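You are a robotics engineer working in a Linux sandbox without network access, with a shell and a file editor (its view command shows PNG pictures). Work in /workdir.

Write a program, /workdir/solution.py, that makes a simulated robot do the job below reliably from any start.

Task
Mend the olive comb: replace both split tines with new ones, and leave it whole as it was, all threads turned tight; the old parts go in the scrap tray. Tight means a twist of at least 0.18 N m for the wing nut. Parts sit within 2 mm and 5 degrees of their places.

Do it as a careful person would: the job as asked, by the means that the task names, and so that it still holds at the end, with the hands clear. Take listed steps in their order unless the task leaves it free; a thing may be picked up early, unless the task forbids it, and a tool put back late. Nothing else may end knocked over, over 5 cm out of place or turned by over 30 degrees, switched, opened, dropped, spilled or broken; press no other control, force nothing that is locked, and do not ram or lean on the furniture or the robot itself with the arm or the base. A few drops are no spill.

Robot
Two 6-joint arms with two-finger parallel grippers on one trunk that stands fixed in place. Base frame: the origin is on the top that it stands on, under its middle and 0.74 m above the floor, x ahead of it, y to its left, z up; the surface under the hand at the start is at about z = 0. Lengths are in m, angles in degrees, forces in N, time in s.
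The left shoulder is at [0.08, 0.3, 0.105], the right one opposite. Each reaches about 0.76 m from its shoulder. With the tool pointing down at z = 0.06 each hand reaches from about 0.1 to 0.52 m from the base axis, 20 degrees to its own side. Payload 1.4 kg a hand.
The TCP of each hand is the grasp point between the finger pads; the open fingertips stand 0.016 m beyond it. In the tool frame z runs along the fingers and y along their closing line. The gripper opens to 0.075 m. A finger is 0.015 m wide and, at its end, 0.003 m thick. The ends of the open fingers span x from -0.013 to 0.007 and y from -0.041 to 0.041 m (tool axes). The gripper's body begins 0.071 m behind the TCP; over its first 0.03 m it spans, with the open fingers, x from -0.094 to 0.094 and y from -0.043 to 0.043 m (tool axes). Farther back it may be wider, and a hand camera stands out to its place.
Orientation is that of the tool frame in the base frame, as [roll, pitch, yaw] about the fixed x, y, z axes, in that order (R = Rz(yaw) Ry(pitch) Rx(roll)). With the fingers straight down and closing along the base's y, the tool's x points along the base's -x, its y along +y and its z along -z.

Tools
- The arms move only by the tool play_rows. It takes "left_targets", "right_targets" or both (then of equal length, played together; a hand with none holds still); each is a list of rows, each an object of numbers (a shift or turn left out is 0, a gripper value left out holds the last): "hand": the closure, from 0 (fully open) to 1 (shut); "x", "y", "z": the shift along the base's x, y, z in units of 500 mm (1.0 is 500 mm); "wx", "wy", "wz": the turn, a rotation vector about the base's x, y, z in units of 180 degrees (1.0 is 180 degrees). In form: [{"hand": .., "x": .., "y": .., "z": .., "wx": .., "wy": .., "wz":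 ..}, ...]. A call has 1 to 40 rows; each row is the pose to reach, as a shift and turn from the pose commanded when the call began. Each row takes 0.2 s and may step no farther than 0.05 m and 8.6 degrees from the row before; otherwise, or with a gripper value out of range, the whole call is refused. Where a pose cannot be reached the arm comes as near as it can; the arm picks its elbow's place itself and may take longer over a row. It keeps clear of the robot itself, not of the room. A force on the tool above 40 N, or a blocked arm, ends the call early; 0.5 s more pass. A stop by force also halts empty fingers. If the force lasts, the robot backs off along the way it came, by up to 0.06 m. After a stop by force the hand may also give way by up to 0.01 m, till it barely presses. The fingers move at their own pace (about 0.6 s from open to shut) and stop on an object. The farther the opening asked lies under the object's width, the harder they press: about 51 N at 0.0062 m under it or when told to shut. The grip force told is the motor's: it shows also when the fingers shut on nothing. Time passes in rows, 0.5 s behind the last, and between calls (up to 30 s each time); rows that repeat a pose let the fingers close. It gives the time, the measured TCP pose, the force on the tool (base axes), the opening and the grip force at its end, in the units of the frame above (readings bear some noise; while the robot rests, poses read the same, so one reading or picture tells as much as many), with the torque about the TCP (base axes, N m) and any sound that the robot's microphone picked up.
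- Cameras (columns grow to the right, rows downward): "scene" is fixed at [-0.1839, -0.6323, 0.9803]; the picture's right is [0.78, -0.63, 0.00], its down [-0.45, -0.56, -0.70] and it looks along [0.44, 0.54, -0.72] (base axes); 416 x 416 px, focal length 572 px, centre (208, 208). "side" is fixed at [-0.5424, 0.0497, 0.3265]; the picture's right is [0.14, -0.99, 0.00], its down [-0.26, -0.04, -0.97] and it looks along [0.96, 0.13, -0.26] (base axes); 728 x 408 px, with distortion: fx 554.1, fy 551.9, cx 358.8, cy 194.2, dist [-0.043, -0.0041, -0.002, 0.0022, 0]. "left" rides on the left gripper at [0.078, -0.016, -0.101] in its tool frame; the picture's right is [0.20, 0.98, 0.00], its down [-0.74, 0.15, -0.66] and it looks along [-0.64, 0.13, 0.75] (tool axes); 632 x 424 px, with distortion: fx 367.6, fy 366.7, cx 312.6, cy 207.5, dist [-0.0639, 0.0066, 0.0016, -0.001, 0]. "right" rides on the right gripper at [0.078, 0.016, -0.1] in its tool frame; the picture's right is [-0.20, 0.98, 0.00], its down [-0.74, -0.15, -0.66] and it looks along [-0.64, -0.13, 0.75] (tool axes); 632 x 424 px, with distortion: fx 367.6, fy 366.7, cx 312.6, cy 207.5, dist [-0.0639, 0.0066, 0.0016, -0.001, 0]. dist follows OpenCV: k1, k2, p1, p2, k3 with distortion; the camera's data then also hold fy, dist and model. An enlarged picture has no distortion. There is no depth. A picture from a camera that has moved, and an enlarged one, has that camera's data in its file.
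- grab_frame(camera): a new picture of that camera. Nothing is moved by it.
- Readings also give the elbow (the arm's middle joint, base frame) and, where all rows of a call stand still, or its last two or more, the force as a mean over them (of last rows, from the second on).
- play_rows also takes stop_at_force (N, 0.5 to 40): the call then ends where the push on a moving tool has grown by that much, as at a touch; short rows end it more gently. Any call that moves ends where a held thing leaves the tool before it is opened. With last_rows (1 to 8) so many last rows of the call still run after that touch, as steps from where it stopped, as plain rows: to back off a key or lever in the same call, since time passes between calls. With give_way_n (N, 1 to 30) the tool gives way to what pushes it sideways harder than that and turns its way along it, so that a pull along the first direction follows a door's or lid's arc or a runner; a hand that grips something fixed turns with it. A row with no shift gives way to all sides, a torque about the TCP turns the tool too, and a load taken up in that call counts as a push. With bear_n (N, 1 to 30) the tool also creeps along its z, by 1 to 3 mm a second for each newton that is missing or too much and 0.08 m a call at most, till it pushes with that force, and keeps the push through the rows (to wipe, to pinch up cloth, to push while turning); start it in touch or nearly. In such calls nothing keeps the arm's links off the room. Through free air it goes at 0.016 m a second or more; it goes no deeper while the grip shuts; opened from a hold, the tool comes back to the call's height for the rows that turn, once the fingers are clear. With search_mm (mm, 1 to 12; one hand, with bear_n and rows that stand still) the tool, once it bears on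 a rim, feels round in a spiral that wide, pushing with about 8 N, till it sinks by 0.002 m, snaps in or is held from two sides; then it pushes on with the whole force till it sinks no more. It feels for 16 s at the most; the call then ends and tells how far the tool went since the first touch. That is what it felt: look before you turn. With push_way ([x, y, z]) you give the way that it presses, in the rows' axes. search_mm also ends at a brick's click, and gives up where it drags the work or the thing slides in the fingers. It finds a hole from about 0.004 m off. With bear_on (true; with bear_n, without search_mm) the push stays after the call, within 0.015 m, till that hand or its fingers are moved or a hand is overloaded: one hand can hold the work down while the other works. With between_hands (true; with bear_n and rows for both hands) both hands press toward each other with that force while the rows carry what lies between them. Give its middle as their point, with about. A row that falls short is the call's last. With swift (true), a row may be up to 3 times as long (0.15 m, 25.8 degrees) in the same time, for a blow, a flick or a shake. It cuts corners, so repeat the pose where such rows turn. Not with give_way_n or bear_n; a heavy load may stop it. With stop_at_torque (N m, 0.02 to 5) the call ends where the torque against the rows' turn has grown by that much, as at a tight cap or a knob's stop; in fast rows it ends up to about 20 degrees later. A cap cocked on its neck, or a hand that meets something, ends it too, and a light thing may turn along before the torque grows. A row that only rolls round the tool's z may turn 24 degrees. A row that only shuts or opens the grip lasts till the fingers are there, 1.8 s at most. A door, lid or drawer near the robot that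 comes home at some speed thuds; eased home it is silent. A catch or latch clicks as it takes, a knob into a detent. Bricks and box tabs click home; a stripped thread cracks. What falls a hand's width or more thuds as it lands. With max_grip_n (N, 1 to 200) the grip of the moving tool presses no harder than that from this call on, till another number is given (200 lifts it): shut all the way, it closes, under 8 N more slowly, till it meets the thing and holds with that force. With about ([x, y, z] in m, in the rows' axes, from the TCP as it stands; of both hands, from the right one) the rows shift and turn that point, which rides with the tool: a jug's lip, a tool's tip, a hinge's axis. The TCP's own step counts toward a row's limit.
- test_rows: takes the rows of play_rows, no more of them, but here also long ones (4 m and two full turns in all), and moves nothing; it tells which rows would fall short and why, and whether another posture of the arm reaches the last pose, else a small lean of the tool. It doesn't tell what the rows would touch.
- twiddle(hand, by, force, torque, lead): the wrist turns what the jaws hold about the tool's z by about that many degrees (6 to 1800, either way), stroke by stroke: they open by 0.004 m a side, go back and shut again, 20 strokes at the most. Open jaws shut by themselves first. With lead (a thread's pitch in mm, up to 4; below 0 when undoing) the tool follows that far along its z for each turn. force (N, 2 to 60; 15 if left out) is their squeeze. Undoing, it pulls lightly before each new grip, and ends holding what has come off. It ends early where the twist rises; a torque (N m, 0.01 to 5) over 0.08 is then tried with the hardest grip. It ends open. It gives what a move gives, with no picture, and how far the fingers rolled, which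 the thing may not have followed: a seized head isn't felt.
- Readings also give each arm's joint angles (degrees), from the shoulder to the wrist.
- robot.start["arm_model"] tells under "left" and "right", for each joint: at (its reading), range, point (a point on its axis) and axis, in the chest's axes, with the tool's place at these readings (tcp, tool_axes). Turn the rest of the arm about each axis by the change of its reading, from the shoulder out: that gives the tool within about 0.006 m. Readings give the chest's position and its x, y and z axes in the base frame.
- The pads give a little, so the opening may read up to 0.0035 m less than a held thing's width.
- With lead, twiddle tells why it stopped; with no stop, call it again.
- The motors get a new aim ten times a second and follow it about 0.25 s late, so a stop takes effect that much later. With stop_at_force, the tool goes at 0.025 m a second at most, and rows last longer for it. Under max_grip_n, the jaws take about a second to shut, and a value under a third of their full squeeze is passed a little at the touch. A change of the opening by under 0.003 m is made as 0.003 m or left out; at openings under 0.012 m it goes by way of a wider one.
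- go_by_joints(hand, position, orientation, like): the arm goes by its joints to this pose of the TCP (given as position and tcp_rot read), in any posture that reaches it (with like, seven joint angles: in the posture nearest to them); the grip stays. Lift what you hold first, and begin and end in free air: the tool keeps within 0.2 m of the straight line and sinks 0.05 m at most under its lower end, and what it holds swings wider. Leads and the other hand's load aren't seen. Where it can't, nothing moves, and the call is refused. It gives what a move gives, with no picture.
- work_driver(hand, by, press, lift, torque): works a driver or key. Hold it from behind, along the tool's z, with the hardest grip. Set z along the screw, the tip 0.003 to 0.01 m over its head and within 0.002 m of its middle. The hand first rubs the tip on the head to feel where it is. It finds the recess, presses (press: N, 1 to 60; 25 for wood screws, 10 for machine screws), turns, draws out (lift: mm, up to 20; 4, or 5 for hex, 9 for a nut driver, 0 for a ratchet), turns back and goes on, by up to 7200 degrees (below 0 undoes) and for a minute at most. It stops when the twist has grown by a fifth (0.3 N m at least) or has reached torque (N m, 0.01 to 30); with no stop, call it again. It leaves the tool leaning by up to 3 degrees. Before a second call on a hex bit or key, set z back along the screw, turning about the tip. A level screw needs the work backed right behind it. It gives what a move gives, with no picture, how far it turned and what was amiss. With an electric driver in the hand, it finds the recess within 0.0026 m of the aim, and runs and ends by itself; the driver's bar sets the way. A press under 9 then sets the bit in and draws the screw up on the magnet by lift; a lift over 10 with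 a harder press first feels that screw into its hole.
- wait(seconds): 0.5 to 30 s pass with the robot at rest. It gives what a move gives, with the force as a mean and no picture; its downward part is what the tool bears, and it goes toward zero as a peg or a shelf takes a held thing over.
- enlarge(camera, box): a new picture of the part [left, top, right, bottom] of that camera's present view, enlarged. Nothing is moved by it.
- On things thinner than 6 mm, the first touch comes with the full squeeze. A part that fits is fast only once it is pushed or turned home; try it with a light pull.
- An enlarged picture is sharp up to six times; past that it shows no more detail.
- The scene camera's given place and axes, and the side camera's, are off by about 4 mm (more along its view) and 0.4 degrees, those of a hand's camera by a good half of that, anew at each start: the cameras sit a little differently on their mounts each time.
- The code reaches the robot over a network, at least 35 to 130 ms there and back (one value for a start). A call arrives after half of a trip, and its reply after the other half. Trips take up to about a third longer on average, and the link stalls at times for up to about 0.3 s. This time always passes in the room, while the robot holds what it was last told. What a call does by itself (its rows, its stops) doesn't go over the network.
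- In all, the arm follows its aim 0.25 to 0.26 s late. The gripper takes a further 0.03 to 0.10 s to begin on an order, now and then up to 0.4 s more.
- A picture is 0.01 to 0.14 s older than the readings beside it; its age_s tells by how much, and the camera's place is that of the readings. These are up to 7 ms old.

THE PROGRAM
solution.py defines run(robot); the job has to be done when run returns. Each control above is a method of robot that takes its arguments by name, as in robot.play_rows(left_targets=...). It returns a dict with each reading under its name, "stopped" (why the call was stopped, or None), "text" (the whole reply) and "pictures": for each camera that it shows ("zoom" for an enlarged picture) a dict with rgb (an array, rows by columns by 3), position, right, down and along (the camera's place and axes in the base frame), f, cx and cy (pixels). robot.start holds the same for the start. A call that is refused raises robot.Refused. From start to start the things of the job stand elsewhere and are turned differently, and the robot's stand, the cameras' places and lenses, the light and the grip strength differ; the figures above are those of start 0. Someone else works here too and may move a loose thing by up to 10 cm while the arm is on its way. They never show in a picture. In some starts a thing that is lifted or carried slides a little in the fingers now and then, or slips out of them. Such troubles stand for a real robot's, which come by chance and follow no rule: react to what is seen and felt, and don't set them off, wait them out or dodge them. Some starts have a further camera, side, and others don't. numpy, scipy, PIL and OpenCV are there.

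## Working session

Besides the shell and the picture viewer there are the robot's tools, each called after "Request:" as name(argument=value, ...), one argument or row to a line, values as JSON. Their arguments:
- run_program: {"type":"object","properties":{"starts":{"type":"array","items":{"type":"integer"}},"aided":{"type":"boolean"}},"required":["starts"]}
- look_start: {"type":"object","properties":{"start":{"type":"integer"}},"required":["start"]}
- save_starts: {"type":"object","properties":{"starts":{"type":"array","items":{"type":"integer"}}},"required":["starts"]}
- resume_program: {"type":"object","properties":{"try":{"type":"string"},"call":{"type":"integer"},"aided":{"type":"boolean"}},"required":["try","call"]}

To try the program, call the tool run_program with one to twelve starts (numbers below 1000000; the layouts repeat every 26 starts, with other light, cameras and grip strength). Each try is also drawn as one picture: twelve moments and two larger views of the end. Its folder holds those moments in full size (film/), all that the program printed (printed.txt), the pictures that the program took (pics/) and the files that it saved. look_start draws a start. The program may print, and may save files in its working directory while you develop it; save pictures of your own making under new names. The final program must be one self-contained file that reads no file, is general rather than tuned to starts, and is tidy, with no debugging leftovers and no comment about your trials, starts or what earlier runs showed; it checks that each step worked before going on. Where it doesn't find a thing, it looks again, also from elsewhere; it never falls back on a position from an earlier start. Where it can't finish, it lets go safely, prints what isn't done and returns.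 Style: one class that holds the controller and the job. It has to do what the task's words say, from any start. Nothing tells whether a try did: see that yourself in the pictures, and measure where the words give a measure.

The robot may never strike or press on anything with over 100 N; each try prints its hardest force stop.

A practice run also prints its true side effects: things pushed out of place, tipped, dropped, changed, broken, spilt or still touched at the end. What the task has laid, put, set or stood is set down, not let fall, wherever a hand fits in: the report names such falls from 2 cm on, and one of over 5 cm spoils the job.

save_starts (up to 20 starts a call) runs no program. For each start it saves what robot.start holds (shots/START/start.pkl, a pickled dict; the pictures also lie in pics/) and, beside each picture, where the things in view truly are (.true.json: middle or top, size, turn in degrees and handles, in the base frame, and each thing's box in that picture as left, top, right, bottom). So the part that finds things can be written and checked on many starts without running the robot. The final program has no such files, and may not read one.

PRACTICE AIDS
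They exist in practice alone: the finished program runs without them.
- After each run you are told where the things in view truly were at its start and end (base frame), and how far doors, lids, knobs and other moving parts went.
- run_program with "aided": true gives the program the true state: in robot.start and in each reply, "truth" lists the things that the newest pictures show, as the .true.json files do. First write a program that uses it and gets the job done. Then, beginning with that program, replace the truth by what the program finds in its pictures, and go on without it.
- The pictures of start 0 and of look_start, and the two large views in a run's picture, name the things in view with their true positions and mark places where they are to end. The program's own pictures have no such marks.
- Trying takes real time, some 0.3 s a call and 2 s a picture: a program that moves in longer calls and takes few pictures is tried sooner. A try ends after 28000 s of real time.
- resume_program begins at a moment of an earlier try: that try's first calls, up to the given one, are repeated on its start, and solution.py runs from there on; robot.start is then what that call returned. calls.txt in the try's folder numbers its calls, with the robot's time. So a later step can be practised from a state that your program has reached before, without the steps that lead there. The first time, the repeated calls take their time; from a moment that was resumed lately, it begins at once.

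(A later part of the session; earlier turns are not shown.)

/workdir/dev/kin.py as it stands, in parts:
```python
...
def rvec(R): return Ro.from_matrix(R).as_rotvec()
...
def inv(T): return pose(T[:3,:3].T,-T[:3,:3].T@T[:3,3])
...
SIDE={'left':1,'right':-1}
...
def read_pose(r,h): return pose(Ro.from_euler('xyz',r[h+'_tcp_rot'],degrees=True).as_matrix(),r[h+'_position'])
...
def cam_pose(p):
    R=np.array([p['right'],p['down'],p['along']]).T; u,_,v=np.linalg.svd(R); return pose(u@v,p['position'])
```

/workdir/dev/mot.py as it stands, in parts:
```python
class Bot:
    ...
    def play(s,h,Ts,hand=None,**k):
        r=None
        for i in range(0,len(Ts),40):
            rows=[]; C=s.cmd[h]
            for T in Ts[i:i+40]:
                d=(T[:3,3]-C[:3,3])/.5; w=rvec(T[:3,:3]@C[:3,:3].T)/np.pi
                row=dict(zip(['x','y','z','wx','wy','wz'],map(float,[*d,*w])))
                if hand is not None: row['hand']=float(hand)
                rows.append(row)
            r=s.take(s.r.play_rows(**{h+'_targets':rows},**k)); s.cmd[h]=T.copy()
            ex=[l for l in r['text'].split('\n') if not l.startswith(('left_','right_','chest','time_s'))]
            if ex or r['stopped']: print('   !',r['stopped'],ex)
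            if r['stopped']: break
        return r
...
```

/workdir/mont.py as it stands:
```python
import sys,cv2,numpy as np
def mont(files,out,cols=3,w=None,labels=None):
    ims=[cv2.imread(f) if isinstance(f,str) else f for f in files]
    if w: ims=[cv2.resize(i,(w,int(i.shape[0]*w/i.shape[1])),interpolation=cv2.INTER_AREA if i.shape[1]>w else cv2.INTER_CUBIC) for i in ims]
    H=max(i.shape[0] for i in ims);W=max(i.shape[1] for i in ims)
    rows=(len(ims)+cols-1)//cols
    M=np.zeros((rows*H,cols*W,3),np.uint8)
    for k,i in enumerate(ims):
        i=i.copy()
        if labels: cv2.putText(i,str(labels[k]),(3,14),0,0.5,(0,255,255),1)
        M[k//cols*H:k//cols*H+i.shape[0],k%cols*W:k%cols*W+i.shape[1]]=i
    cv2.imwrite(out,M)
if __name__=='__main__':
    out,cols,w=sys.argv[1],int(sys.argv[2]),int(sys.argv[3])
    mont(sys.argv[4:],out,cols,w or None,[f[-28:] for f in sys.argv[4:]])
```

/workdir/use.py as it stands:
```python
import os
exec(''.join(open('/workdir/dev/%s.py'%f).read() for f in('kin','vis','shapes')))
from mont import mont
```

Request:
run_program(
  starts=[24,1,2,4,5,6,11,14,16,19,20,23],
)

```text
start 24: the program ran to its end; ended at 16 s after 26 calls; force stops 1, the hardest at 67 N; side effects: none; picture: runs/006_start24/film.png
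truly, at the start (base frame, m): olive comb middle [0.272, 0.194, 0.026], turned -101.0 degrees; tine middle [0.295, 0.31, 0.058], turned -101.0 degrees; tine middle [0.594, 0.417, 0.054], turned -135.0 degrees; tine middle [0.286, 0.263, 0.058], turned -101.0 degrees; tine middle [0.281, 0.239, 0.058], turned -101.0 degrees; tine middle [0.559, 0.382, 0.054], turned -135.0 degrees; tine middle [0.272, 0.192, 0.058], turned -101.0 degrees; keeper bar middle [0.284, 0.251, 0.036], turned -101.0 degrees; wing nut middle [0.304, 0.354, 0.053], turned -101.0 degrees; wing nut middle [0.263, 0.148, 0.053], turned -101.0 degrees; split tine middle [0.291, 0.286, 0.058], turned -101.0 degrees; split tine middle [0.277, 0.216, 0.058], turned -101.0 degrees; scrap tray top [0.203, -0.137, 0.004], turned -136.0 degrees; scrap tray middle [0.203, -0.137, 0.014], turned -136.0 degrees; leaflet middle [0.587, 0.087, 0.133], turned -122.0 degrees
truly, at the end (base frame, m): olive comb middle [0.272, 0.194, 0.026], turned -101.0 degrees; tine middle [0.295, 0.31, 0.058], turned -101.0 degrees; tine middle [0.594, 0.417, 0.054], turned -135.0 degrees; tine middle [0.286, 0.263, 0.058], turned -101.0 degrees; tine middle [0.281, 0.239, 0.058], turned -101.0 degrees; tine middle [0.559, 0.382, 0.054], turned -135.0 degrees; tine middle [0.272, 0.192, 0.058], turned -101.0 degrees; keeper bar middle [0.284, 0.251, 0.036], turned -101.0 degrees; wing nut middle [0.304, 0.354, 0.053], turned -101.0 degrees; wing nut middle [0.263, 0.148, 0.053], turned -101.0 degrees; split tine middle [0.291, 0.286, 0.058], turned -101.0 degrees; split tine middle [0.277, 0.216, 0.058], turned -101.0 degrees; scrap tray top [0.203, -0.137, 0.004], turned -136.0 degrees; scrap tray middle [0.203,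 -0.137, 0.014], turned -136.0 degrees; leaflet middle [0.587, 0.087, 0.133], turned -122.0 degrees
   ! None ["left joints allow a turn about the tool's z of: [120.0, -120.0]"]
   ! None ["left joints allow a turn about the tool's z of: [120.0, -120.0]"]
   ! None ["left joints allow a turn about the tool's z of: [120.0, -120.0]"]
   ! None ["left joints allow a turn about the tool's z of: [120.0, -120.0]"]
   ! None ["left joints allow a turn about the tool's z of: [120.0, -120.0]"]
   ! None ["left joints allow a turn about the tool's z of: [120.0, -120.0]"]
   ! None ["left joints allow a turn about the tool's z of: [120.0, -120.0]"]
   ! None ["left joints allow a turn about the tool's z of: [120.0, -120.0]"]
   ! None ["right joints allow a turn about the tool's z of: [120.0, -130.0]", 'stops so far: 1, the hardest at 67 N']
   ! None ["right joints allow a turn about the tool's z of: [120.0, -130.0]", 'stops so far: 1, the hardest at 67 N']
   ! None ["right joints allow a turn about the tool's z of: [120.0, -130.0]", 'stops so far: 1, the hardest at 67 N']
   ! None ["right joints allow a turn about the tool's z of: [120.0, -130.0]", 'stops so far: 1, the hardest at 67 N']
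   ! None ["right joints allow a turn about the tool's z of: [120.0, -130.0]", 'stops so far: 1, the hardest at 67 N']
   ! None ["right joints allow a turn about the tool's z of: [120.0, -130.0]", 'stops so far: 1, the hardest at 67 N']
   ! None ["right joints allow a turn about the tool's z of: [120.0, -130.0]", 'stops so far: 1, the hardest at 67 N']
   ! None ["right joints allow a turn about the tool's z of: [120.0, -130.0]", 'stops so far: 1, the hardest at 67 N']

start 1: the program ran to its end; ended at 17 s after 26 calls; force stops 0; side effects: none; picture: runs/006_start1/film.png
truly, at the start (base frame, m): olive comb middle [0.219, 0.046, 0.026], turned -128.0 degrees; tine middle [0.292, 0.139, 0.058], turned -128.0 degrees; tine middle [0.225, 0.315, 0.054], turned -90.0 degrees; tine middle [0.262, 0.101, 0.058], turned -128.0 degrees; tine middle [0.248, 0.082, 0.058], turned -128.0 degrees; tine middle [0.225, 0.265, 0.054], turned -90.0 degrees; tine middle [0.218, 0.045, 0.058], turned -128.0 degrees; keeper bar middle [0.255, 0.092, 0.036], turned -128.0 degrees; wing nut middle [0.32, 0.174, 0.053], turned -128.0 degrees; wing nut middle [0.19, 0.009, 0.053], turned -128.0 degrees; split tine middle [0.277, 0.12, 0.058], turned -128.0 degrees; split tine middle [0.233, 0.064, 0.058], turned -128.0 degrees; scrap tray top [0.24, -0.379, 0.004], turned -72.0 degrees; scrap tray middle [0.24, -0.379, 0.014], turned -72.0 degrees; leaflet middle [0.526, -0.059, 0.133], turned -94.0 degrees
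truly, at the end (base frame, m): olive comb middle [0.219, 0.046, 0.026], turned -128.0 degrees; tine middle [0.292, 0.139, 0.058], turned -128.0 degrees; tine middle [0.225, 0.315, 0.054], turned -90.0 degrees; tine middle [0.262, 0.101, 0.058], turned -128.0 degrees; tine middle [0.248, 0.082, 0.058], turned -128.0 degrees; tine middle [0.225, 0.265, 0.054], turned -90.0 degrees; tine middle [0.218, 0.045, 0.058], turned -128.0 degrees; keeper bar middle [0.255, 0.092, 0.036], turned -128.0 degrees; wing nut middle [0.32, 0.174, 0.053], turned -128.0 degrees; wing nut middle [0.19, 0.009, 0.053], turned -128.0 degrees; split tine middle [0.277, 0.12, 0.058], turned -128.0 degrees; split tine middle [0.233, 0.064, 0.058], turned -128.0 degrees; scrap tray top [0.24, -0.379, 0.004], turned -72.0 degrees; scrap tray middle [0.24, -0.379, 0.014], turned -72.0 degrees; leaflet middle [0.526, -0.059, 0.133], turned -94.0 degrees
   ! None ["left joints allow a turn about the tool's z of: [120.0, -120.0]"]
   ! None ["left joints allow a turn about the tool's z of: [120.0, -120.0]"]
   ! None ["left joints allow a turn about the tool's z of: [120.0, -120.0]"]
   ! None ["left joints allow a turn about the tool's z of: [120.0, -120.0]"]
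   ! None ["left joints allow a turn about the tool's z of: [120.0, -120.0]"]
   ! None ["left joints allow a turn about the tool's z of: [120.0, -120.0]"]
   ! None ["left joints allow a turn about the tool's z of: [120.0, -120.0]"]
   ! None ["left joints allow a turn about the tool's z of: [120.0, -120.0]"]
   ! None ["right joints allow a turn about the tool's z of: [120.0, -120.0]"]
   ! None ["right joints allow a turn about the tool's z of: [120.0, -120.0]"]
   ! None ["right joints allow a turn about the tool's z of: [120.0, -120.0]"]
   ! None ["right joints allow a turn about the tool's z of: [120.0, -120.0]"]
   ! None ["right joints allow a turn about the tool's z of: [120.0, -120.0]"]
   ! None ["right joints allow a turn about the tool's z of: [120.0, -120.0]"]
   ! None ["right joints allow a turn about the tool's z of: [120.0, -120.0]"]
   ! None ["right joints allow a turn about the tool's z of: [120.0, -120.0]"]

start 2: the program ran to its end; ended at 17 s after 26 calls; force stops 0; side effects: none; picture: runs/006_start2/film.png
truly, at the start (base frame, m): olive comb middle [0.416, -0.003, 0.026], turned -94.0 degrees; tine middle [0.425, 0.115, 0.058], turned -94.0 degrees; tine middle [0.275, 0.165, 0.054], turned -90.0 degrees; tine middle [0.421, 0.067, 0.058], turned -94.0 degrees; tine middle [0.419, 0.043, 0.058], turned -94.0 degrees; tine middle [0.275, 0.115, 0.054], turned -90.0 degrees; tine middle [0.416, -0.005, 0.058], turned -94.0 degrees; keeper bar middle [0.42, 0.055, 0.036], turned -94.0 degrees; wing nut middle [0.428, 0.159, 0.053], turned -94.0 degrees; wing nut middle [0.412, -0.05, 0.053], turned -94.0 degrees; split tine middle [0.423, 0.091, 0.058], turned -94.0 degrees; split tine middle [0.417, 0.019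, 0.058], turned -94.0 degrees; scrap tray top [0.193, -0.506, 0.004], turned -97.0 degrees; leaflet middle [0.598, -0.147, 0.133], turned -96.0 degrees; scrap tray middle [0.193, -0.506, 0.014], turned -97.0 degrees
truly, at the end (base frame, m): olive comb middle [0.416, -0.003, 0.026], turned -94.0 degrees; tine middle [0.425, 0.115, 0.058], turned -94.0 degrees; tine middle [0.275, 0.165, 0.054], turned -90.0 degrees; tine middle [0.421, 0.067, 0.058], turned -94.0 degrees; tine middle [0.419, 0.043, 0.058], turned -94.0 degrees; tine middle [0.275, 0.115, 0.054], turned -90.0 degrees; tine middle [0.416, -0.005, 0.058], turned -94.0 degrees; keeper bar middle [0.42, 0.055, 0.036], turned -94.0 degrees; wing nut middle [0.428, 0.159, 0.053], turned -94.0 degrees; wing nut middle [0.412, -0.05, 0.053], turned -94.0 degrees; split tine middle [0.423, 0.091, 0.058], turned -94.0 degrees; split tine middle [0.417, 0.019, 0.058], turned -94.0 degrees; scrap tray top [0.193, -0.506, 0.004], turned -97.0 degrees; scrap tray middle [0.193, -0.506, 0.014], turned -97.0 degrees; leaflet middle [0.598, -0.147, 0.133], turned -96.0 degrees
   ! None ["left joints allow a turn about the tool's z of: [120.0, -120.0]"]
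   ! None ["left joints allow a turn about the tool's z of: [120.0, -120.0]"]
   ! None ["left joints allow a turn about the tool's z of: [120.0, -120.0]"]
   ! None ["left joints allow a turn about the tool's z of: [120.0, -120.0]"]
   ! None ["left joints allow a turn about the tool's z of: [120.0, -120.0]"]
   ! None ["left joints allow a turn about the tool's z of: [120.0, -120.0]"]
   ! None ["left joints allow a turn about the tool's z of: [120.0, -120.0]"]
   ! None ["left joints allow a turn about the tool's z of: [120.0, -120.0]"]
   ! None ["right joints allow a turn about the tool's z of: [120.0, -120.0]"]
   ! None ["right joints allow a turn about the tool's z of: [120.0, -120.0]"]
   ! None ["right joints allow a turn about the tool's z of: [120.0, -120.0]"]
   ! None ["right joints allow a turn about the tool's z of: [120.0, -120.0]"]
   ! None ["right joints allow a turn about the tool's z of: [120.0, -120.0]"]
   ! None ["right joints allow a turn about the tool's z of: [120.0, -120.0]"]
   ! None ["right joints allow a turn about the tool's z of: [120.0, -120.0]"]
   ! None ["right joints allow a turn about the tool's z of: [120.0, -120.0]"]

start 4: the program ran to its end; ended at 16 s after 26 calls; force stops 0; side effects: none; picture: runs/006_start4/film.png
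truly, at the start (base frame, m): olive comb middle [0.329, 0.002, 0.026], turned -93.0 degrees; tine middle [0.336, 0.119, 0.058], turned -93.0 degrees; tine middle [0.275, 0.265, 0.054], turned -90.0 degrees; tine middle [0.333, 0.072, 0.058], turned -93.0 degrees; tine middle [0.331, 0.048, 0.058], turned -93.0 degrees; tine middle [0.275, 0.215, 0.054], turned -90.0 degrees; tine middle [0.329, 0.0, 0.058], turned -93.0 degrees; keeper bar middle [0.332, 0.06, 0.036], turned -93.0 degrees; wing nut middle [0.338, 0.164, 0.053], turned -93.0 degrees; wing nut middle [0.326, -0.045, 0.053], turned -93.0 degrees; split tine middle [0.334, 0.096, 0.058], turned -93.0 degrees; split tine middle [0.33, 0.024, 0.058], turned -93.0 degrees; scrap tray top [0.35, -0.386, 0.004], turned -85.0 degrees; scrap tray middle [0.35, -0.386, 0.014], turned -85.0 degrees; leaflet middle [0.554, -0.053, 0.133], turned -102.0 degrees
truly, at the end (base frame, m): olive comb middle [0.329, 0.002, 0.026], turned -93.0 degrees; tine middle [0.336, 0.119, 0.058], turned -93.0 degrees; tine middle [0.275, 0.265, 0.054], turned -90.0 degrees; tine middle [0.333, 0.072, 0.058], turned -93.0 degrees; tine middle [0.331, 0.048, 0.058], turned -93.0 degrees; tine middle [0.275, 0.215, 0.054], turned -90.0 degrees; tine middle [0.329, 0.0, 0.058], turned -93.0 degrees; keeper bar middle [0.332, 0.06, 0.036], turned -93.0 degrees; wing nut middle [0.338, 0.164, 0.053], turned -93.0 degrees; wing nut middle [0.326, -0.045, 0.053], turned -93.0 degrees; split tine middle [0.334, 0.096, 0.058], turned -93.0 degrees; split tine middle [0.33, 0.024, 0.058], turned -93.0 degrees; scrap tray top [0.35, -0.386, 0.004], turned -85.0 degrees; scrap tray middle [0.35, -0.386, 0.014], turned -85.0 degrees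; leaflet middle [0.554, -0.053, 0.133], turned -102.0 degrees
   ! None ["left joints allow a turn about the tool's z of: [120.0, -120.0]"]
   ! None ["left joints allow a turn about the tool's z of: [120.0, -120.0]"]
   ! None ["left joints allow a turn about the tool's z of: [120.0, -120.0]"]
   ! None ["left joints allow a turn about the tool's z of: [120.0, -120.0]"]
   ! None ["left joints allow a turn about the tool's z of: [120.0, -120.0]"]
   ! None ["left joints allow a turn about the tool's z of: [120.0, -120.0]"]
   ! None ["left joints allow a turn about the tool's z of: [120.0, -120.0]"]
   ! None ["left joints allow a turn about the tool's z of: [120.0, -120.0]"]
   ! None ["right joints allow a turn about the tool's z of: [120.0, -120.0]"]
   ! None ["right joints allow a turn about the tool's z of: [120.0, -120.0]"]
   ! None ["right joints allow a turn about the tool's z of: [120.0, -120.0]"]
   ! None ["right joints allow a turn about the tool's z of: [120.0, -120.0]"]
   ! None ["right joints allow a turn about the tool's z of: [120.0, -120.0]"]
   ! None ["right joints allow a turn about the tool's z of: [120.0, -120.0]"]
   ! None ["right joints allow a turn about the tool's z of: [120.0, -120.0]"]
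   ! None ["right joints allow a turn about the tool's z of: [120.0, -120.0]"]

start 5: the program ran to its end; ended at 16 s after 26 calls; force stops 0; side effects: none; picture: runs/006_start5/film.png
truly, at the start (base frame, m): olive comb middle [0.236, 0.16, 0.026], turned -167.0 degrees; tine middle [0.351, 0.187, 0.058], turned -167.0 degrees; tine middle [0.559, 0.382, 0.054], turned -135.0 degrees; tine middle [0.304, 0.176, 0.058], turned -167.0 degrees; tine middle [0.281, 0.17, 0.058], turned -167.0 degrees; tine middle [0.523, 0.346, 0.054], turned -135.0 degrees; tine middle [0.234, 0.159, 0.058], turned -167.0 degrees; keeper bar middle [0.293, 0.173, 0.036], turned -167.0 degrees; wing nut middle [0.395, 0.197, 0.053], turned -167.0 degrees; wing nut middle [0.191, 0.149, 0.053], turned -167.0 degrees; split tine middle [0.328, 0.181, 0.058], turned -167.0 degrees; split tine middle [0.258, 0.165, 0.058], turned -167.0 degrees; scrap tray top [0.266, -0.13, 0.004], turned -143.0 degrees; scrap tray middle [0.266, -0.13, 0.014], turned -143.0 degrees; leaflet middle [0.608, 0.015, 0.133], turned -133.0 degrees
truly, at the end (base frame, m): olive comb middle [0.236, 0.16, 0.026], turned -167.0 degrees; tine middle [0.351, 0.187, 0.058], turned -167.0 degrees; tine middle [0.559, 0.382, 0.054], turned -135.0 degrees; tine middle [0.304, 0.176, 0.058], turned -167.0 degrees; tine middle [0.281, 0.17, 0.058], turned -167.0 degrees; tine middle [0.523, 0.346, 0.054], turned -135.0 degrees; tine middle [0.234, 0.159, 0.058], turned -167.0 degrees; keeper bar middle [0.293, 0.173, 0.036], turned -167.0 degrees; wing nut middle [0.395, 0.197, 0.053], turned -167.0 degrees; wing nut middle [0.191, 0.149, 0.053], turned -167.0 degrees; split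 tine middle [0.328, 0.181, 0.058], turned -167.0 degrees; split tine middle [0.258, 0.165, 0.058], turned -167.0 degrees; scrap tray top [0.266, -0.13, 0.004], turned -143.0 degrees; scrap tray middle [0.266, -0.13, 0.014], turned -143.0 degrees
   ! None ["left joints allow a turn about the tool's z of: [120.0, -120.0]"]
   ! None ["left joints allow a turn about the tool's z of: [120.0, -120.0]"]
   ! None ["left joints allow a turn about the tool's z of: [120.0, -120.0]"]
   ! None ["left joints allow a turn about the tool's z of: [120.0, -120.0]"]
   ! None ["left joints allow a turn about the tool's z of: [120.0, -120.0]"]
   ! None ["left joints allow a turn about the tool's z of: [120.0, -120.0]"]
   ! None ["left joints allow a turn about the tool's z of: [120.0, -120.0]"]
   ! None ["left joints allow a turn about the tool's z of: [120.0, -120.0]"]
   ! None ["right joints allow a turn about the tool's z of: [120.0, -120.0]"]
   ! None ["right joints allow a turn about the tool's z of: [120.0, -120.0]"]
   ! None ["right joints allow a turn about the tool's z of: [120.0, -120.0]"]
   ! None ["right joints allow a turn about the tool's z of: [120.0, -120.0]"]
   ! None ["right joints allow a turn about the tool's z of: [120.0, -120.0]"]
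   ! None ["right joints allow a turn about the tool's z of: [120.0, -120.0]"]
   ! None ["right joints allow a turn about the tool's z of: [120.0, -120.0]"]
   ! None ["right joints allow a turn about the tool's z of: [120.0, -120.0]"]

start 6: the program ran to its end; ended at 18 s after 26 calls; force stops 0; side effects: none; picture: runs/006_start6/film.png
truly, at the start (base frame, m): olive comb middle [0.403, -0.051, 0.026], turned -21.0 degrees; tine middle [0.293, -0.009, 0.058], turned -21.0 degrees; tine middle [0.135, -0.025, 0.054], turned 0.0 degrees; tine middle [0.338, -0.026, 0.058], turned -21.0 degrees; tine middle [0.36, -0.035, 0.058], turned -21.0 degrees; tine middle [0.185, -0.025, 0.054], turned 0.0 degrees; tine middle [0.405, -0.052, 0.058], turned -21.0 degrees; keeper bar middle [0.349, -0.03, 0.036], turned -21.0 degrees; wing nut middle [0.251, 0.008, 0.053], turned -21.0 degrees; wing nut middle [0.447, -0.068, 0.053], turned -21.0 degrees; split tine middle [0.316, -0.017, 0.058], turned -21.0 degrees; split tine middle [0.383, -0.043, 0.058], turned -21.0 degrees; scrap tray top [0.717, -0.124, 0.004], turned 1.0 degrees; leaflet middle [0.584, 0.258, 0.133], turned 2.0 degrees; scrap tray middle [0.717, -0.124, 0.014], turned 1.0 degrees
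truly, at the end (base frame, m): olive comb middle [0.403, -0.051, 0.026], turned -21.0 degrees; tine middle [0.293, -0.009, 0.058], turned -21.0 degrees; tine middle [0.135, -0.025, 0.054], turned 0.0 degrees; tine middle [0.338, -0.026, 0.058], turned -21.0 degrees; tine middle [0.36, -0.035, 0.058], turned -21.0 degrees; tine middle [0.185, -0.025, 0.054], turned 0.0 degrees; tine middle [0.405, -0.052, 0.058], turned -21.0 degrees; keeper bar middle [0.349, -0.03, 0.036], turned -21.0 degrees; wing nut middle [0.251, 0.008, 0.053], turned -21.0 degrees; wing nut middle [0.447, -0.068, 0.053], turned -21.0 degrees; split tine middle [0.316, -0.017, 0.058], turned -21.0 degrees; split tine middle [0.383, -0.043, 0.058], turned -21.0 degrees; scrap tray top [0.717, -0.124, 0.004], turned 1.0 degrees; leaflet middle [0.584, 0.258, 0.133], turned 2.0 degrees
   ! None ["left joints allow a turn about the tool's z of: [120.0, -120.0]", 'the left forearm leant on something, up to 9 N']
   ! None ["left joints allow a turn about the tool's z of: [120.0, -120.0]", 'the left forearm leant on something, up to 9 N']
   ! None ["left joints allow a turn about the tool's z of: [120.0, -120.0]", 'the left forearm leant on something, up to 19 N']
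   ! None ["left joints allow a turn about the tool's z of: [120.0, -120.0]", 'the left forearm leant on something, up to 13 N']
   ! None ["left joints allow a turn about the tool's z of: [120.0, -120.0]", 'the left forearm leant on something, up to 23 N']
   ! None ["left joints allow a turn about the tool's z of: [120.0, -120.0]", 'the left forearm leant on something, up to 23 N']
   ! None ["left joints allow a turn about the tool's z of: [120.0, -120.0]", 'the left forearm leant on something, up to 25 N']
   ! None ["left joints allow a turn about the tool's z of: [120.0, -120.0]", 'the left forearm leant on something, up to 23 N']
   ! None ["right joints allow a turn about the tool's z of: [120.0, -120.0]", 'the left forearm leant on something, up to 23 N']
   ! None ["right joints allow a turn about the tool's z of: [120.0, -120.0]", 'the left forearm leant on something, up to 24 N']
   ! None ["right joints allow a turn about the tool's z of: [120.0, -120.0]", 'the left forearm leant on something, up to 24 N']
   ! None ["right joints allow a turn about the tool's z of: [120.0, -120.0]", 'the left forearm leant on something, up to 22 N']
   ! None ["right joints allow a turn about the tool's z of: [120.0, -120.0]", 'the left forearm leant on something, up to 23 N']
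   ! None ["right joints allow a turn about the tool's z of: [120.0, -120.0]", 'the left forearm leant on something, up to 22 N']
   ! None ["right joints allow a turn about the tool's z of: [120.0, -120.0]", 'the left forearm leant on something, up to 23 N']
   ! None ["right joints allow a turn about the tool's z of: [120.0, -120.0]", 'the left forearm leant on something, up to 21 N']

start 11: the program ran to its end; ended at 18 s after 26 calls; force stops 0; side effects: none; picture: runs/006_start11/film.png
truly, at the start (base frame, m): olive comb middle [0.242, 0.003, 0.026], turned -74.0 degrees; tine middle [0.209, 0.116, 0.058], turned -74.0 degrees; tine middle [0.275, 0.265, 0.054], turned -90.0 degrees; tine middle [0.222, 0.07, 0.058], turned -74.0 degrees; tine middle [0.229, 0.047, 0.058], turned -74.0 degrees; tine middle [0.275, 0.215, 0.054], turned -90.0 degrees; tine middle [0.243, 0.001, 0.058], turned -74.0 degrees; keeper bar middle [0.226, 0.059, 0.036], turned -74.0 degrees; wing nut middle [0.196, 0.16, 0.053], turned -74.0 degrees; wing nut middle [0.255, -0.042, 0.053], turned -74.0 degrees; split tine middle [0.215, 0.093, 0.058], turned -74.0 degrees; split tine middle [0.236, 0.024, 0.058], turned -74.0 degrees; scrap tray top [0.324, -0.366, 0.004], turned -59.0 degrees; scrap tray middle [0.324, -0.366, 0.014], turned -59.0 degrees; leaflet middle [0.609, -0.01, 0.133], turned -91.0 degrees
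truly, at the end (base frame, m): olive comb middle [0.242, 0.003, 0.026], turned -74.0 degrees; tine middle [0.209, 0.116, 0.058], turned -74.0 degrees; tine middle [0.275, 0.265, 0.054], turned -90.0 degrees; tine middle [0.222, 0.07, 0.058], turned -74.0 degrees; tine middle [0.229, 0.047, 0.058], turned -74.0 degrees; tine middle [0.275, 0.215, 0.054], turned -90.0 degrees; tine middle [0.243, 0.001, 0.058], turned -74.0 degrees; keeper bar middle [0.226, 0.059, 0.036], turned -74.0 degrees; wing nut middle [0.196, 0.16, 0.053], turned -74.0 degrees; wing nut middle [0.255, -0.042, 0.053], turned -74.0 degrees; split tine middle [0.215, 0.093, 0.058], turned -74.0 degrees; split tine middle [0.236, 0.024, 0.058], turned -74.0 degrees; scrap tray top [0.324, -0.366, 0.004], turned -59.0 degrees; scrap tray middle [0.324, -0.366, 0.014], turned -59.0 degrees
   ! None ["left joints allow a turn about the tool's z of: [120.0, -120.0]"]
   ! None ["left joints allow a turn about the tool's z of: [120.0, -120.0]"]
   ! None ["left joints allow a turn about the tool's z of: [120.0, -120.0]"]
   ! None ["left joints allow a turn about the tool's z of: [120.0, -120.0]"]
   ! None ["left joints allow a turn about the tool's z of: [120.0, -120.0]"]
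   ! None ["left joints allow a turn about the tool's z of: [120.0, -120.0]"]
   ! None ["left joints allow a turn about the tool's z of: [120.0, -120.0]"]
   ! None ["left joints allow a turn about the tool's z of: [120.0, -120.0]"]
   ! None ["right joints allow a turn about the tool's z of: [120.0, -120.0]"]
   ! None ["right joints allow a turn about the tool's z of: [120.0, -120.0]"]
   ! None ["right joints allow a turn about the tool's z of: [120.0, -120.0]"]
   ! None ["right joints allow a turn about the tool's z of: [120.0, -120.0]"]
   ! None ["right joints allow a turn about the tool's z of: [120.0, -120.0]"]
   ! None ["right joints allow a turn about the tool's z of: [120.0, -120.0]"]
   ! None ["right joints allow a turn about the tool's z of: [120.0, -120.0]"]
   ! None ["right joints allow a turn about the tool's z of: [120.0, -120.0]"]

start 14: the program ran to its end; ended at 17 s after 26 calls; force stops 1, the hardest at 50 N; side effects: none; picture: runs/006_start14/film.png
truly, at the start (base frame, m): olive comb middle [0.448, 0.104, 0.026], turned -9.0 degrees; tine middle [0.332, 0.122, 0.058], turned -9.0 degrees; tine middle [0.235, -0.025, 0.054], turned 0.0 degrees; tine middle [0.379, 0.115, 0.058], turned -9.0 degrees; tine middle [0.403, 0.111, 0.058], turned -9.0 degrees; tine middle [0.285, -0.025, 0.054], turned 0.0 degrees; tine middle [0.45, 0.104, 0.058], turned -9.0 degrees; keeper bar middle [0.391, 0.113, 0.036], turned -9.0 degrees; wing nut middle [0.287, 0.129, 0.053], turned -9.0 degrees; wing nut middle [0.495, 0.097, 0.053], turned -9.0 degrees; split tine middle [0.355, 0.119, 0.058], turned -9.0 degrees; split tine middle [0.426, 0.108, 0.058], turned -9.0 degrees; scrap tray top [0.746, -0.133, 0.004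], turned 30.0 degrees; leaflet middle [0.569, 0.288, 0.133], turned -5.0 degrees; scrap tray middle [0.746, -0.133, 0.014], turned 30.0 degrees
truly, at the end (base frame, m): olive comb middle [0.448, 0.104, 0.026], turned -9.0 degrees; tine middle [0.332, 0.122, 0.058], turned -9.0 degrees; tine middle [0.235, -0.025, 0.054], turned 0.0 degrees; tine middle [0.379, 0.115, 0.058], turned -9.0 degrees; tine middle [0.403, 0.111, 0.058], turned -9.0 degrees; tine middle [0.285, -0.025, 0.054], turned 0.0 degrees; tine middle [0.45, 0.104, 0.058], turned -9.0 degrees; keeper bar middle [0.391, 0.113, 0.036], turned -9.0 degrees; wing nut middle [0.287, 0.129, 0.053], turned -9.0 degrees; wing nut middle [0.495, 0.097, 0.053], turned -9.0 degrees; split tine middle [0.355, 0.119, 0.058], turned -9.0 degrees; split tine middle [0.426, 0.108, 0.058], turned -9.0 degrees; scrap tray top [0.746, -0.133, 0.004], turned 30.0 degrees; leaflet middle [0.565, 0.308, 0.133], turned -11.0 degrees
   ! None ["left joints allow a turn about the tool's z of: [120.0, -130.0]", 'stops so far: 1, the hardest at 50 N']
   ! None ["left joints allow a turn about the tool's z of: [120.0, -130.0]", 'stops so far: 1, the hardest at 50 N']
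   ! None ["left joints allow a turn about the tool's z of: [120.0, -130.0]", 'stops so far: 1, the hardest at 50 N']
   ! None ["left joints allow a turn about the tool's z of: [120.0, -130.0]", 'stops so far: 1, the hardest at 50 N']
   ! None ["left joints allow a turn about the tool's z of: [120.0, -130.0]", 'stops so far: 1, the hardest at 50 N']
   ! None ["left joints allow a turn about the tool's z of: [120.0, -130.0]", 'stops so far: 1, the hardest at 50 N']
   ! None ["left joints allow a turn about the tool's z of: [120.0, -130.0]", 'stops so far: 1, the hardest at 50 N']
   ! None ["left joints allow a turn about the tool's z of: [120.0, -130.0]", 'stops so far: 1, the hardest at 50 N']
   ! None ["right joints allow a turn about the tool's z of: [120.0, -120.0]", 'stops so far: 1, the hardest at 50 N']
   ! None ["right joints allow a turn about the tool's z of: [120.0, -120.0]", 'stops so far: 1, the hardest at 50 N']
   ! None ["right joints allow a turn about the tool's z of: [120.0, -120.0]", 'stops so far: 1, the hardest at 50 N']
   ! None ["right joints allow a turn about the tool's z of: [120.0, -120.0]", 'stops so far: 1, the hardest at 50 N']
   ! None ["right joints allow a turn about the tool's z of: [120.0, -120.0]", 'stops so far: 1, the hardest at 50 N']
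   ! None ["right joints allow a turn about the tool's z of: [120.0, -120.0]", 'stops so far: 1, the hardest at 50 N']
   ! None ["right joints allow a turn about the tool's z of: [120.0, -120.0]", 'stops so far: 1, the hardest at 50 N']
   ! None ["right joints allow a turn about the tool's z of: [120.0, -120.0]", 'stops so far: 1, the hardest at 50 N']

start 16: the program ran to its end; ended at 17 s after 26 calls; force stops 0; side effects: none; picture: runs/006_start16/film.png
truly, at the start (base frame, m): olive comb middle [0.345, -0.107, 0.026], turned -12.0 degrees; tine middle [0.23, -0.084, 0.058], turned -12.0 degrees; tine middle [0.078, 0.099, 0.054], turned -45.0 degrees; tine middle [0.277, -0.093, 0.058], turned -12.0 degrees; tine middle [0.3, -0.098, 0.058], turned -12.0 degrees; tine middle [0.113, 0.064, 0.054], turned -45.0 degrees; tine middle [0.347, -0.108, 0.058], turned -12.0 degrees; keeper bar middle [0.289, -0.096, 0.036], turned -12.0 degrees; wing nut middle [0.186, -0.075, 0.053], turned -12.0 degrees; wing nut middle [0.391, -0.117, 0.053], turned -12.0 degrees; split tine middle [0.253, -0.089, 0.058], turned -12.0 degrees; split tine middle [0.324, -0.103, 0.058], turned -12.0 degrees; scrap tray top [0.478, -0.424, 0.004], turned -42.0 degrees; scrap tray middle [0.478, -0.424, 0.014], turned -42.0 degrees; leaflet middle [0.554, 0.066, 0.133], turned -45.0 degrees
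truly, at the end (base frame, m): olive comb middle [0.345, -0.107, 0.026], turned -12.0 degrees; tine middle [0.23, -0.084, 0.058], turned -12.0 degrees; tine middle [0.078, 0.099, 0.054], turned -45.0 degrees; tine middle [0.277, -0.093, 0.058], turned -12.0 degrees; tine middle [0.3, -0.098, 0.058], turned -12.0 degrees; tine middle [0.113, 0.064, 0.054], turned -45.0 degrees; tine middle [0.347, -0.108, 0.058], turned -12.0 degrees; keeper bar middle [0.289, -0.096, 0.036], turned -12.0 degrees; wing nut middle [0.186, -0.075, 0.053], turned -12.0 degrees; wing nut middle [0.391, -0.117, 0.053], turned -12.0 degrees; split tine middle [0.253, -0.089, 0.058], turned -12.0 degrees; split tine middle [0.324, -0.103, 0.058], turned -12.0 degrees; scrap tray top [0.478, -0.424, 0.004], turned -42.0 degrees; scrap tray middle [0.478, -0.424, 0.014], turned -42.0 degrees; leaflet middle [0.554, 0.066, 0.133], turned -45.0 degrees
   ! None ["left joints allow a turn about the tool's z of: [120.0, -120.0]", 'stops so far: 1']
   ! None ["left joints allow a turn about the tool's z of: [120.0, -120.0]", 'stops so far: 1']
   ! None ["left joints allow a turn about the tool's z of: [120.0, -120.0]", 'stops so far: 1']
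   ! None ["left joints allow a turn about the tool's z of: [120.0, -120.0]", 'stops so far: 1']
   ! None ["left joints allow a turn about the tool's z of: [120.0, -120.0]", 'stops so far: 1']
   ! None ["left joints allow a turn about the tool's z of: [120.0, -120.0]", 'stops so far: 1']
   ! None ["left joints allow a turn about the tool's z of: [120.0, -120.0]", 'stops so far: 1']
   ! None ["left joints allow a turn about the tool's z of: [120.0, -120.0]", 'stops so far: 1']
   ! None ["right joints allow a turn about the tool's z of: [120.0, -120.0]", 'stops so far: 1']
   ! None ["right joints allow a turn about the tool's z of: [120.0, -120.0]", 'stops so far: 1']
   ! None ["right joints allow a turn about the tool's z of: [120.0, -120.0]", 'stops so far: 1']
   ! None ["right joints allow a turn about the tool's z of: [120.0, -120.0]", 'stops so far: 1']
   ! None ["right joints allow a turn about the tool's z of: [120.0, -120.0]", 'stops so far: 1']
   ! None ["right joints allow a turn about the tool's z of: [120.0, -120.0]", 'stops so far: 1']
   ! None ["right joints allow a turn about the tool's z of: [120.0, -120.0]", 'stops so far: 1']
   ! None ["right joints allow a turn about the tool's z of: [120.0, -120.0]", 'stops so far: 1']

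start 19: the program ran to its end; ended at 18 s after 26 calls; force stops 0; side effects: none; picture: runs/006_start19/film.png
truly, at the start (base frame, m): olive comb middle [0.24, -0.016, 0.026], turned -55.0 degrees; tine middle [0.172, 0.08, 0.058], turned -55.0 degrees; tine middle [0.275, 0.265, 0.054], turned -90.0 degrees; tine middle [0.199, 0.041, 0.058], turned -55.0 degrees; tine middle [0.213, 0.021, 0.058], turned -55.0 degrees; tine middle [0.275, 0.215, 0.054], turned -90.0 degrees; tine middle [0.241, -0.018, 0.058], turned -55.0 degrees; keeper bar middle [0.206, 0.031, 0.036], turned -55.0 degrees; wing nut middle [0.146, 0.117, 0.053], turned -55.0 degrees; wing nut middle [0.267, -0.055, 0.053], turned -55.0 degrees; split tine middle [0.186, 0.061, 0.058], turned -55.0 degrees; split tine middle [0.227, 0.002, 0.058], turned -55.0 degrees; scrap tray top [0.289, -0.36, 0.004], turned -74.0 degrees; scrap tray middle [0.289, -0.36, 0.014], turned -74.0 degrees; leaflet middle [0.527, 0.023, 0.133], turned -79.0 degrees
truly, at the end (base frame, m): olive comb middle [0.24, -0.016, 0.026], turned -55.0 degrees; tine middle [0.172, 0.08, 0.058], turned -55.0 degrees; tine middle [0.275, 0.265, 0.054], turned -90.0 degrees; tine middle [0.199, 0.041, 0.058], turned -55.0 degrees; tine middle [0.213, 0.021, 0.058], turned -55.0 degrees; tine middle [0.275, 0.215, 0.054], turned -90.0 degrees; tine middle [0.241, -0.018, 0.058], turned -55.0 degrees; keeper bar middle [0.206, 0.031, 0.036], turned -55.0 degrees; wing nut middle [0.146, 0.117, 0.053], turned -55.0 degrees; wing nut middle [0.267, -0.055, 0.053], turned -55.0 degrees; split tine middle [0.186, 0.061, 0.058], turned -55.0 degrees; split tine middle [0.227, 0.002, 0.058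], turned -55.0 degrees; scrap tray top [0.289, -0.36, 0.004], turned -74.0 degrees; scrap tray middle [0.289, -0.36, 0.014], turned -74.0 degrees
   ! None ["left joints allow a turn about the tool's z of: [120.0, -120.0]"]
   ! None ["left joints allow a turn about the tool's z of: [120.0, -120.0]"]
   ! None ["left joints allow a turn about the tool's z of: [120.0, -120.0]"]
   ! None ["left joints allow a turn about the tool's z of: [120.0, -120.0]"]
   ! None ["left joints allow a turn about the tool's z of: [120.0, -120.0]"]
   ! None ["left joints allow a turn about the tool's z of: [120.0, -120.0]"]
   ! None ["left joints allow a turn about the tool's z of: [120.0, -120.0]"]
   ! None ["left joints allow a turn about the tool's z of: [120.0, -120.0]"]
   ! None ["right joints allow a turn about the tool's z of: [120.0, -120.0]"]
   ! None ["right joints allow a turn about the tool's z of: [120.0, -120.0]"]
   ! None ["right joints allow a turn about the tool's z of: [120.0, -120.0]"]
   ! None ["right joints allow a turn about the tool's z of: [120.0, -120.0]"]
   ! None ["right joints allow a turn about the tool's z of: [120.0, -120.0]"]
   ! None ["right joints allow a turn about the tool's z of: [120.0, -120.0]"]
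   ! None ["right joints allow a turn about the tool's z of: [120.0, -120.0]"]
   ! None ["right joints allow a turn about the tool's z of: [120.0, -120.0]"]

start 20: the program ran to its end; ended at 16 s after 26 calls; force stops 0; side effects: none; picture: runs/006_start20/film.png
truly, at the start (base frame, m): olive comb middle [0.296, -0.004, 0.026], turned -89.0 degrees; tine middle [0.294, 0.114, 0.058], turned -89.0 degrees; tine middle [0.275, 0.265, 0.054], turned -90.0 degrees; tine middle [0.295, 0.066, 0.058], turned -89.0 degrees; tine middle [0.295, 0.042, 0.058], turned -89.0 degrees; tine middle [0.275, 0.215, 0.054], turned -90.0 degrees; tine middle [0.296, -0.006, 0.058], turned -89.0 degrees; keeper bar middle [0.295, 0.054, 0.036], turned -89.0 degrees; wing nut middle [0.293, 0.159, 0.053], turned -89.0 degrees; wing nut middle [0.297, -0.051, 0.053], turned -89.0 degrees; split tine middle [0.294, 0.09, 0.058], turned -89.0 degrees; split tine middle [0.296, 0.018, 0.058], turned -89.0 degrees; scrap tray top [0.225, -0.416, 0.004], turned -115.0 degrees; scrap tray middle [0.225, -0.416, 0.014], turned -115.0 degrees; leaflet middle [0.542, -0.064, 0.133], turned -95.0 degrees
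truly, at the end (base frame, m): olive comb middle [0.296, -0.004, 0.026], turned -89.0 degrees; tine middle [0.294, 0.114, 0.058], turned -89.0 degrees; tine middle [0.275, 0.265, 0.054], turned -90.0 degrees; tine middle [0.295, 0.066, 0.058], turned -89.0 degrees; tine middle [0.295, 0.042, 0.058], turned -89.0 degrees; tine middle [0.275, 0.215, 0.054], turned -90.0 degrees; tine middle [0.296, -0.006, 0.058], turned -89.0 degrees; keeper bar middle [0.295, 0.054, 0.036], turned -89.0 degrees; wing nut middle [0.293, 0.159, 0.053], turned -89.0 degrees; wing nut middle [0.297, -0.051, 0.053], turned -89.0 degrees; split tine middle [0.294, 0.09, 0.058], turned -89.0 degrees; split tine middle [0.296, 0.018, 0.058], turned -89.0 degrees; scrap tray top [0.225, -0.416, 0.004], turned -115.0 degrees; scrap tray middle [0.225, -0.416, 0.014], turned -115.0 degrees; leaflet middle [0.542, -0.064, 0.133], turned -95.0 degrees
   ! None ["left joints allow a turn about the tool's z of: [120.0, -120.0]"]
   ! None ["left joints allow a turn about the tool's z of: [120.0, -120.0]"]
   ! None ["left joints allow a turn about the tool's z of: [120.0, -120.0]"]
   ! None ["left joints allow a turn about the tool's z of: [120.0, -120.0]"]
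   ! None ["left joints allow a turn about the tool's z of: [120.0, -120.0]"]
   ! None ["left joints allow a turn about the tool's z of: [120.0, -120.0]"]
   ! None ["left joints allow a turn about the tool's z of: [120.0, -120.0]"]
   ! None ["left joints allow a turn about the tool's z of: [120.0, -120.0]"]
   ! None ["right joints allow a turn about the tool's z of: [120.0, -120.0]"]
   ! None ["right joints allow a turn about the tool's z of: [120.0, -120.0]"]
   ! None ["right joints allow a turn about the tool's z of: [120.0, -120.0]"]
   ! None ["right joints allow a turn about the tool's z of: [120.0, -120.0]"]
   ! None ["right joints allow a turn about the tool's z of: [120.0, -120.0]"]
   ! None ["right joints allow a turn about the tool's z of: [120.0, -120.0]"]
   ! None ["right joints allow a turn about the tool's z of: [120.0, -120.0]"]
   ! None ["right joints allow a turn about the tool's z of: [120.0, -120.0]"]

start 23: the program ran to its end; ended at 17 s after 26 calls; force stops 0; side effects: none; picture: runs/006_start23/film.png
truly, at the start (base frame, m): olive comb middle [0.267, 0.014, 0.026], turned -38.0 degrees; tine middle [0.174, 0.086, 0.058], turned -38.0 degrees; tine middle [0.275, 0.265, 0.054], turned -90.0 degrees; tine middle [0.212, 0.057, 0.058], turned -38.0 degrees; tine middle [0.231, 0.042, 0.058], turned -38.0 degrees; tine middle [0.275, 0.215, 0.054], turned -90.0 degrees; tine middle [0.269, 0.013, 0.058], turned -38.0 degrees; keeper bar middle [0.221, 0.049, 0.036], turned -38.0 degrees; wing nut middle [0.138, 0.114, 0.053], turned -38.0 degrees; wing nut middle [0.304, -0.015, 0.053], turned -38.0 degrees; split tine middle [0.193, 0.071, 0.058], turned -38.0 degrees; split tine middle [0.25, 0.027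, 0.058], turned -38.0 degrees; scrap tray top [0.296, -0.385, 0.004], turned -82.0 degrees; scrap tray middle [0.296, -0.385, 0.014], turned -82.0 degrees; leaflet middle [0.558, -0.052, 0.133], turned -93.0 degrees
truly, at the end (base frame, m): olive comb middle [0.267, 0.014, 0.026], turned -38.0 degrees; tine middle [0.174, 0.086, 0.058], turned -38.0 degrees; tine middle [0.275, 0.265, 0.054], turned -90.0 degrees; tine middle [0.212, 0.057, 0.058], turned -38.0 degrees; tine middle [0.231, 0.042, 0.058], turned -38.0 degrees; tine middle [0.275, 0.215, 0.054], turned -90.0 degrees; tine middle [0.269, 0.013, 0.058], turned -38.0 degrees; keeper bar middle [0.221, 0.049, 0.036], turned -38.0 degrees; wing nut middle [0.138, 0.114, 0.053], turned -38.0 degrees; wing nut middle [0.304, -0.015, 0.053], turned -38.0 degrees; split tine middle [0.193, 0.071, 0.058], turned -38.0 degrees; split tine middle [0.25, 0.027, 0.058], turned -38.0 degrees; scrap tray top [0.296, -0.385, 0.004], turned -82.0 degrees; scrap tray middle [0.296, -0.385, 0.014], turned -82.0 degrees; leaflet middle [0.558, -0.052, 0.133], turned -93.0 degrees
   ! None ["left joints allow a turn about the tool's z of: [120.0, -120.0]"]
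   ! None ["left joints allow a turn about the tool's z of: [120.0, -120.0]"]
   ! None ["left joints allow a turn about the tool's z of: [120.0, -120.0]"]
   ! None ["left joints allow a turn about the tool's z of: [120.0, -120.0]"]
   ! None ["left joints allow a turn about the tool's z of: [120.0, -120.0]"]
   ! None ["left joints allow a turn about the tool's z of: [120.0, -120.0]"]
   ! None ["left joints allow a turn about the tool's z of: [120.0, -120.0]"]
   ! None ["left joints allow a turn about the tool's z of: [120.0, -120.0]"]
   ! None ["right joints allow a turn about the tool's z of: [120.0, -120.0]"]
   ! None ["right joints allow a turn about the tool's z of: [120.0, -120.0]"]
   ! None ["right joints allow a turn about the tool's z of: [120.0, -120.0]"]
   ! None ["right joints allow a turn about the tool's z of: [120.0, -120.0]"]
   ! None ["right joints allow a turn about the tool's z of: [120.0, -120.0]"]
   ! None ["right joints allow a turn about the tool's z of: [120.0, -120.0]"]
   ! None ["right joints allow a turn about the tool's z of: [120.0, -120.0]"]
   ! None ["right joints allow a turn about the tool's z of: [120.0, -120.0]"]
```

```bash
cd /workdir; sed -i "s/if not l.startswith(('left_','right_','chest','time_s'))\]/if not l.startswith(('left_','right_','chest','time_s','stops so far')) and 'allow a turn' not in l]/" dev/mot.py
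python3 - <<'E'
from use import *
ims=[]
for s,k in((24,0),(24,2),(2,4),(16,5),(19,1),(23,7)):
    L=pickle.load(open(f'runs/006_start{s}/log.pkl','rb')); im=L[k]['pic']['rgb'][...,::-1]
    ims.append((255*(im/255.)**.6).astype(np.uint8))
mont(ims,'v/a.png',3)
E
```

```text
(no output)
```

View /workdir/v/a.png

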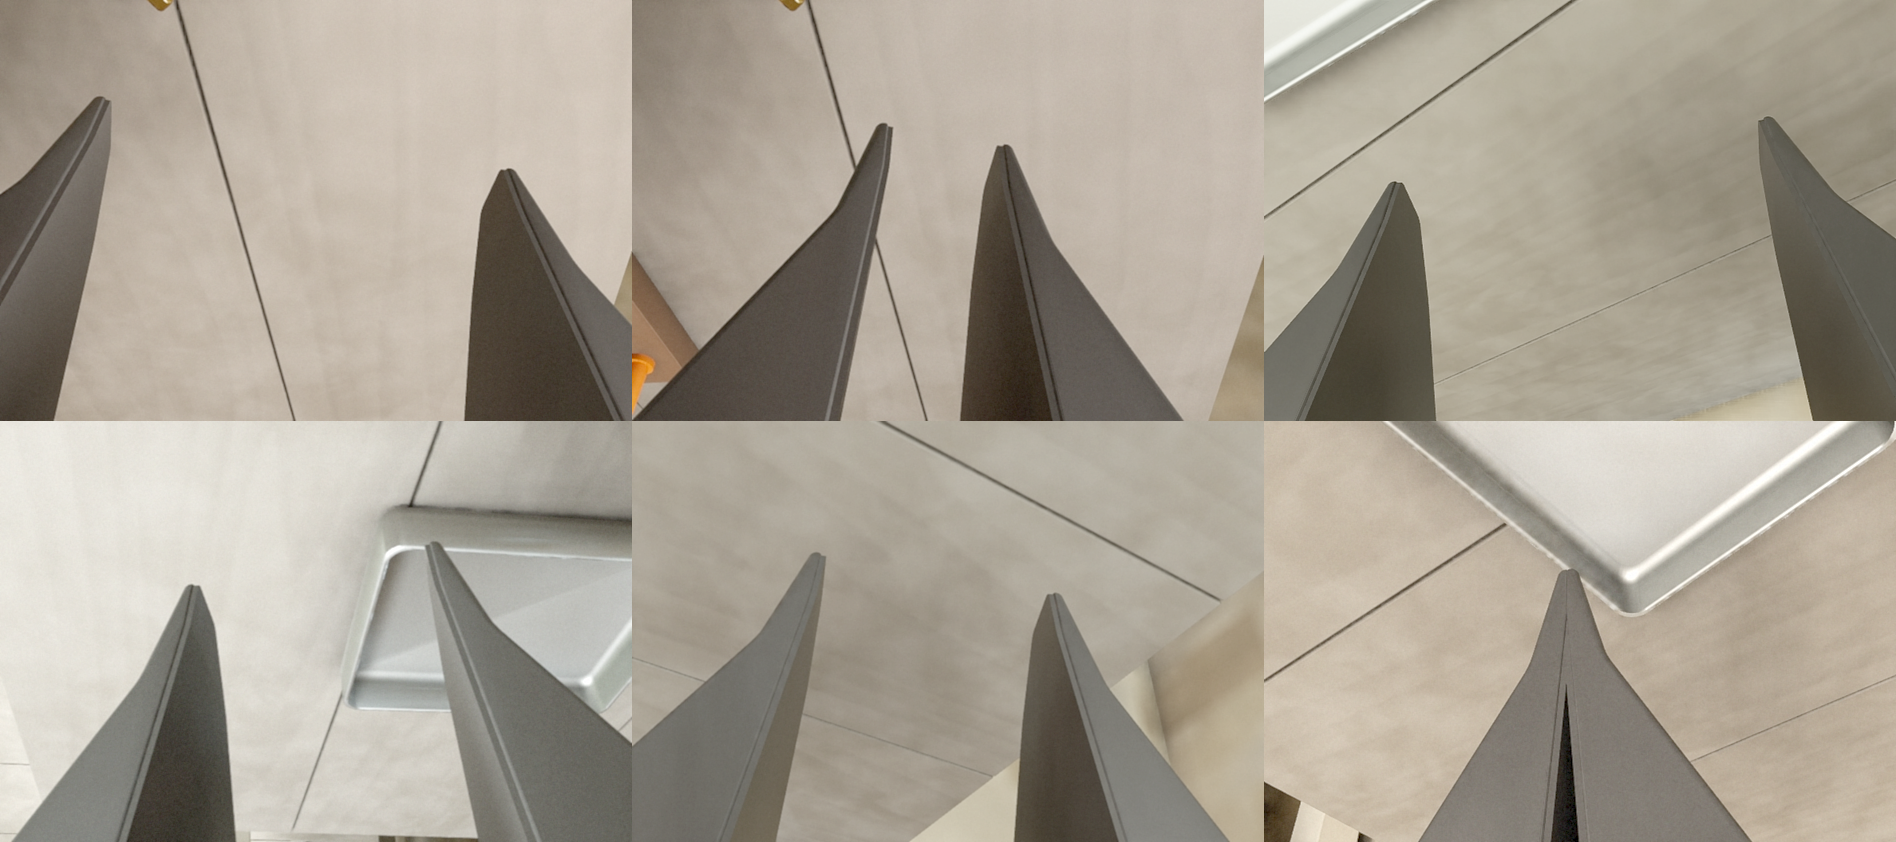

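```bash
cd /workdir; cat > t.py <<'E'
from use import *
import glob
for h in SIDE:
    M=[]
    for f in glob.glob('runs/00[56]*/log.pkl'):
        for l in pickle.load(open(f,'rb')):
            if l['cam']==h: 
                T=inv(read_pose(l['st'],h))@cam_pose(l['pic']); M.append(np.r_[T[:3,3]*1000,rvec(T[:3,:3])/D])
    M=np.array(M); print(h,len(M),np.median(M,0),M.std(0))
L=pickle.load(open('runs/005_start24/log.pkl','rb'))
for l in L:
    if l['tag'][:4]=='comb' and 'z' not in l['tag']:
        T=inv(read_pose(l['st'],'left'))@cam_pose(l['pic']); print(np.r_[T[:3,3]*1000,rvec(T[:3,:3])/D].round(2))
E
python3 t.py
```

```text
left 73 [  78.9081  -16.2767 -101.1263  -34.3275  -27.9736   74.7235] [0.1739 0.1918 0.1731 0.0562 0.0456 0.0675]
right 48 [  77.9168   16.077  -101.5382  -29.5039  -36.2464   96.8127] [0.1308 0.1571 0.1904 0.0478 0.0516 0.0464]
[  79.15  -16.32 -101.21  -34.23  -27.92   74.84]
[  78.63  -16.7  -100.93  -34.34  -27.94   74.7 ]
[  78.92  -16.46 -101.    -34.29  -27.93   74.82]
[  78.83  -16.11 -101.11  -34.4   -27.99   74.78]
[  79.2   -16.25 -101.38  -34.31  -28.05   74.79]
[  79.16  -16.28 -100.87  -34.29  -28.02   74.77]
[  78.86  -16.59 -101.29  -34.39  -27.86   74.83]
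[  78.88  -16.69 -101.3   -34.26  -27.94   74.79]
[  79.22  -16.08 -100.91  -34.24  -28.02   74.75]
[  78.69  -16.35 -101.2   -34.32  -27.95   74.77]
```

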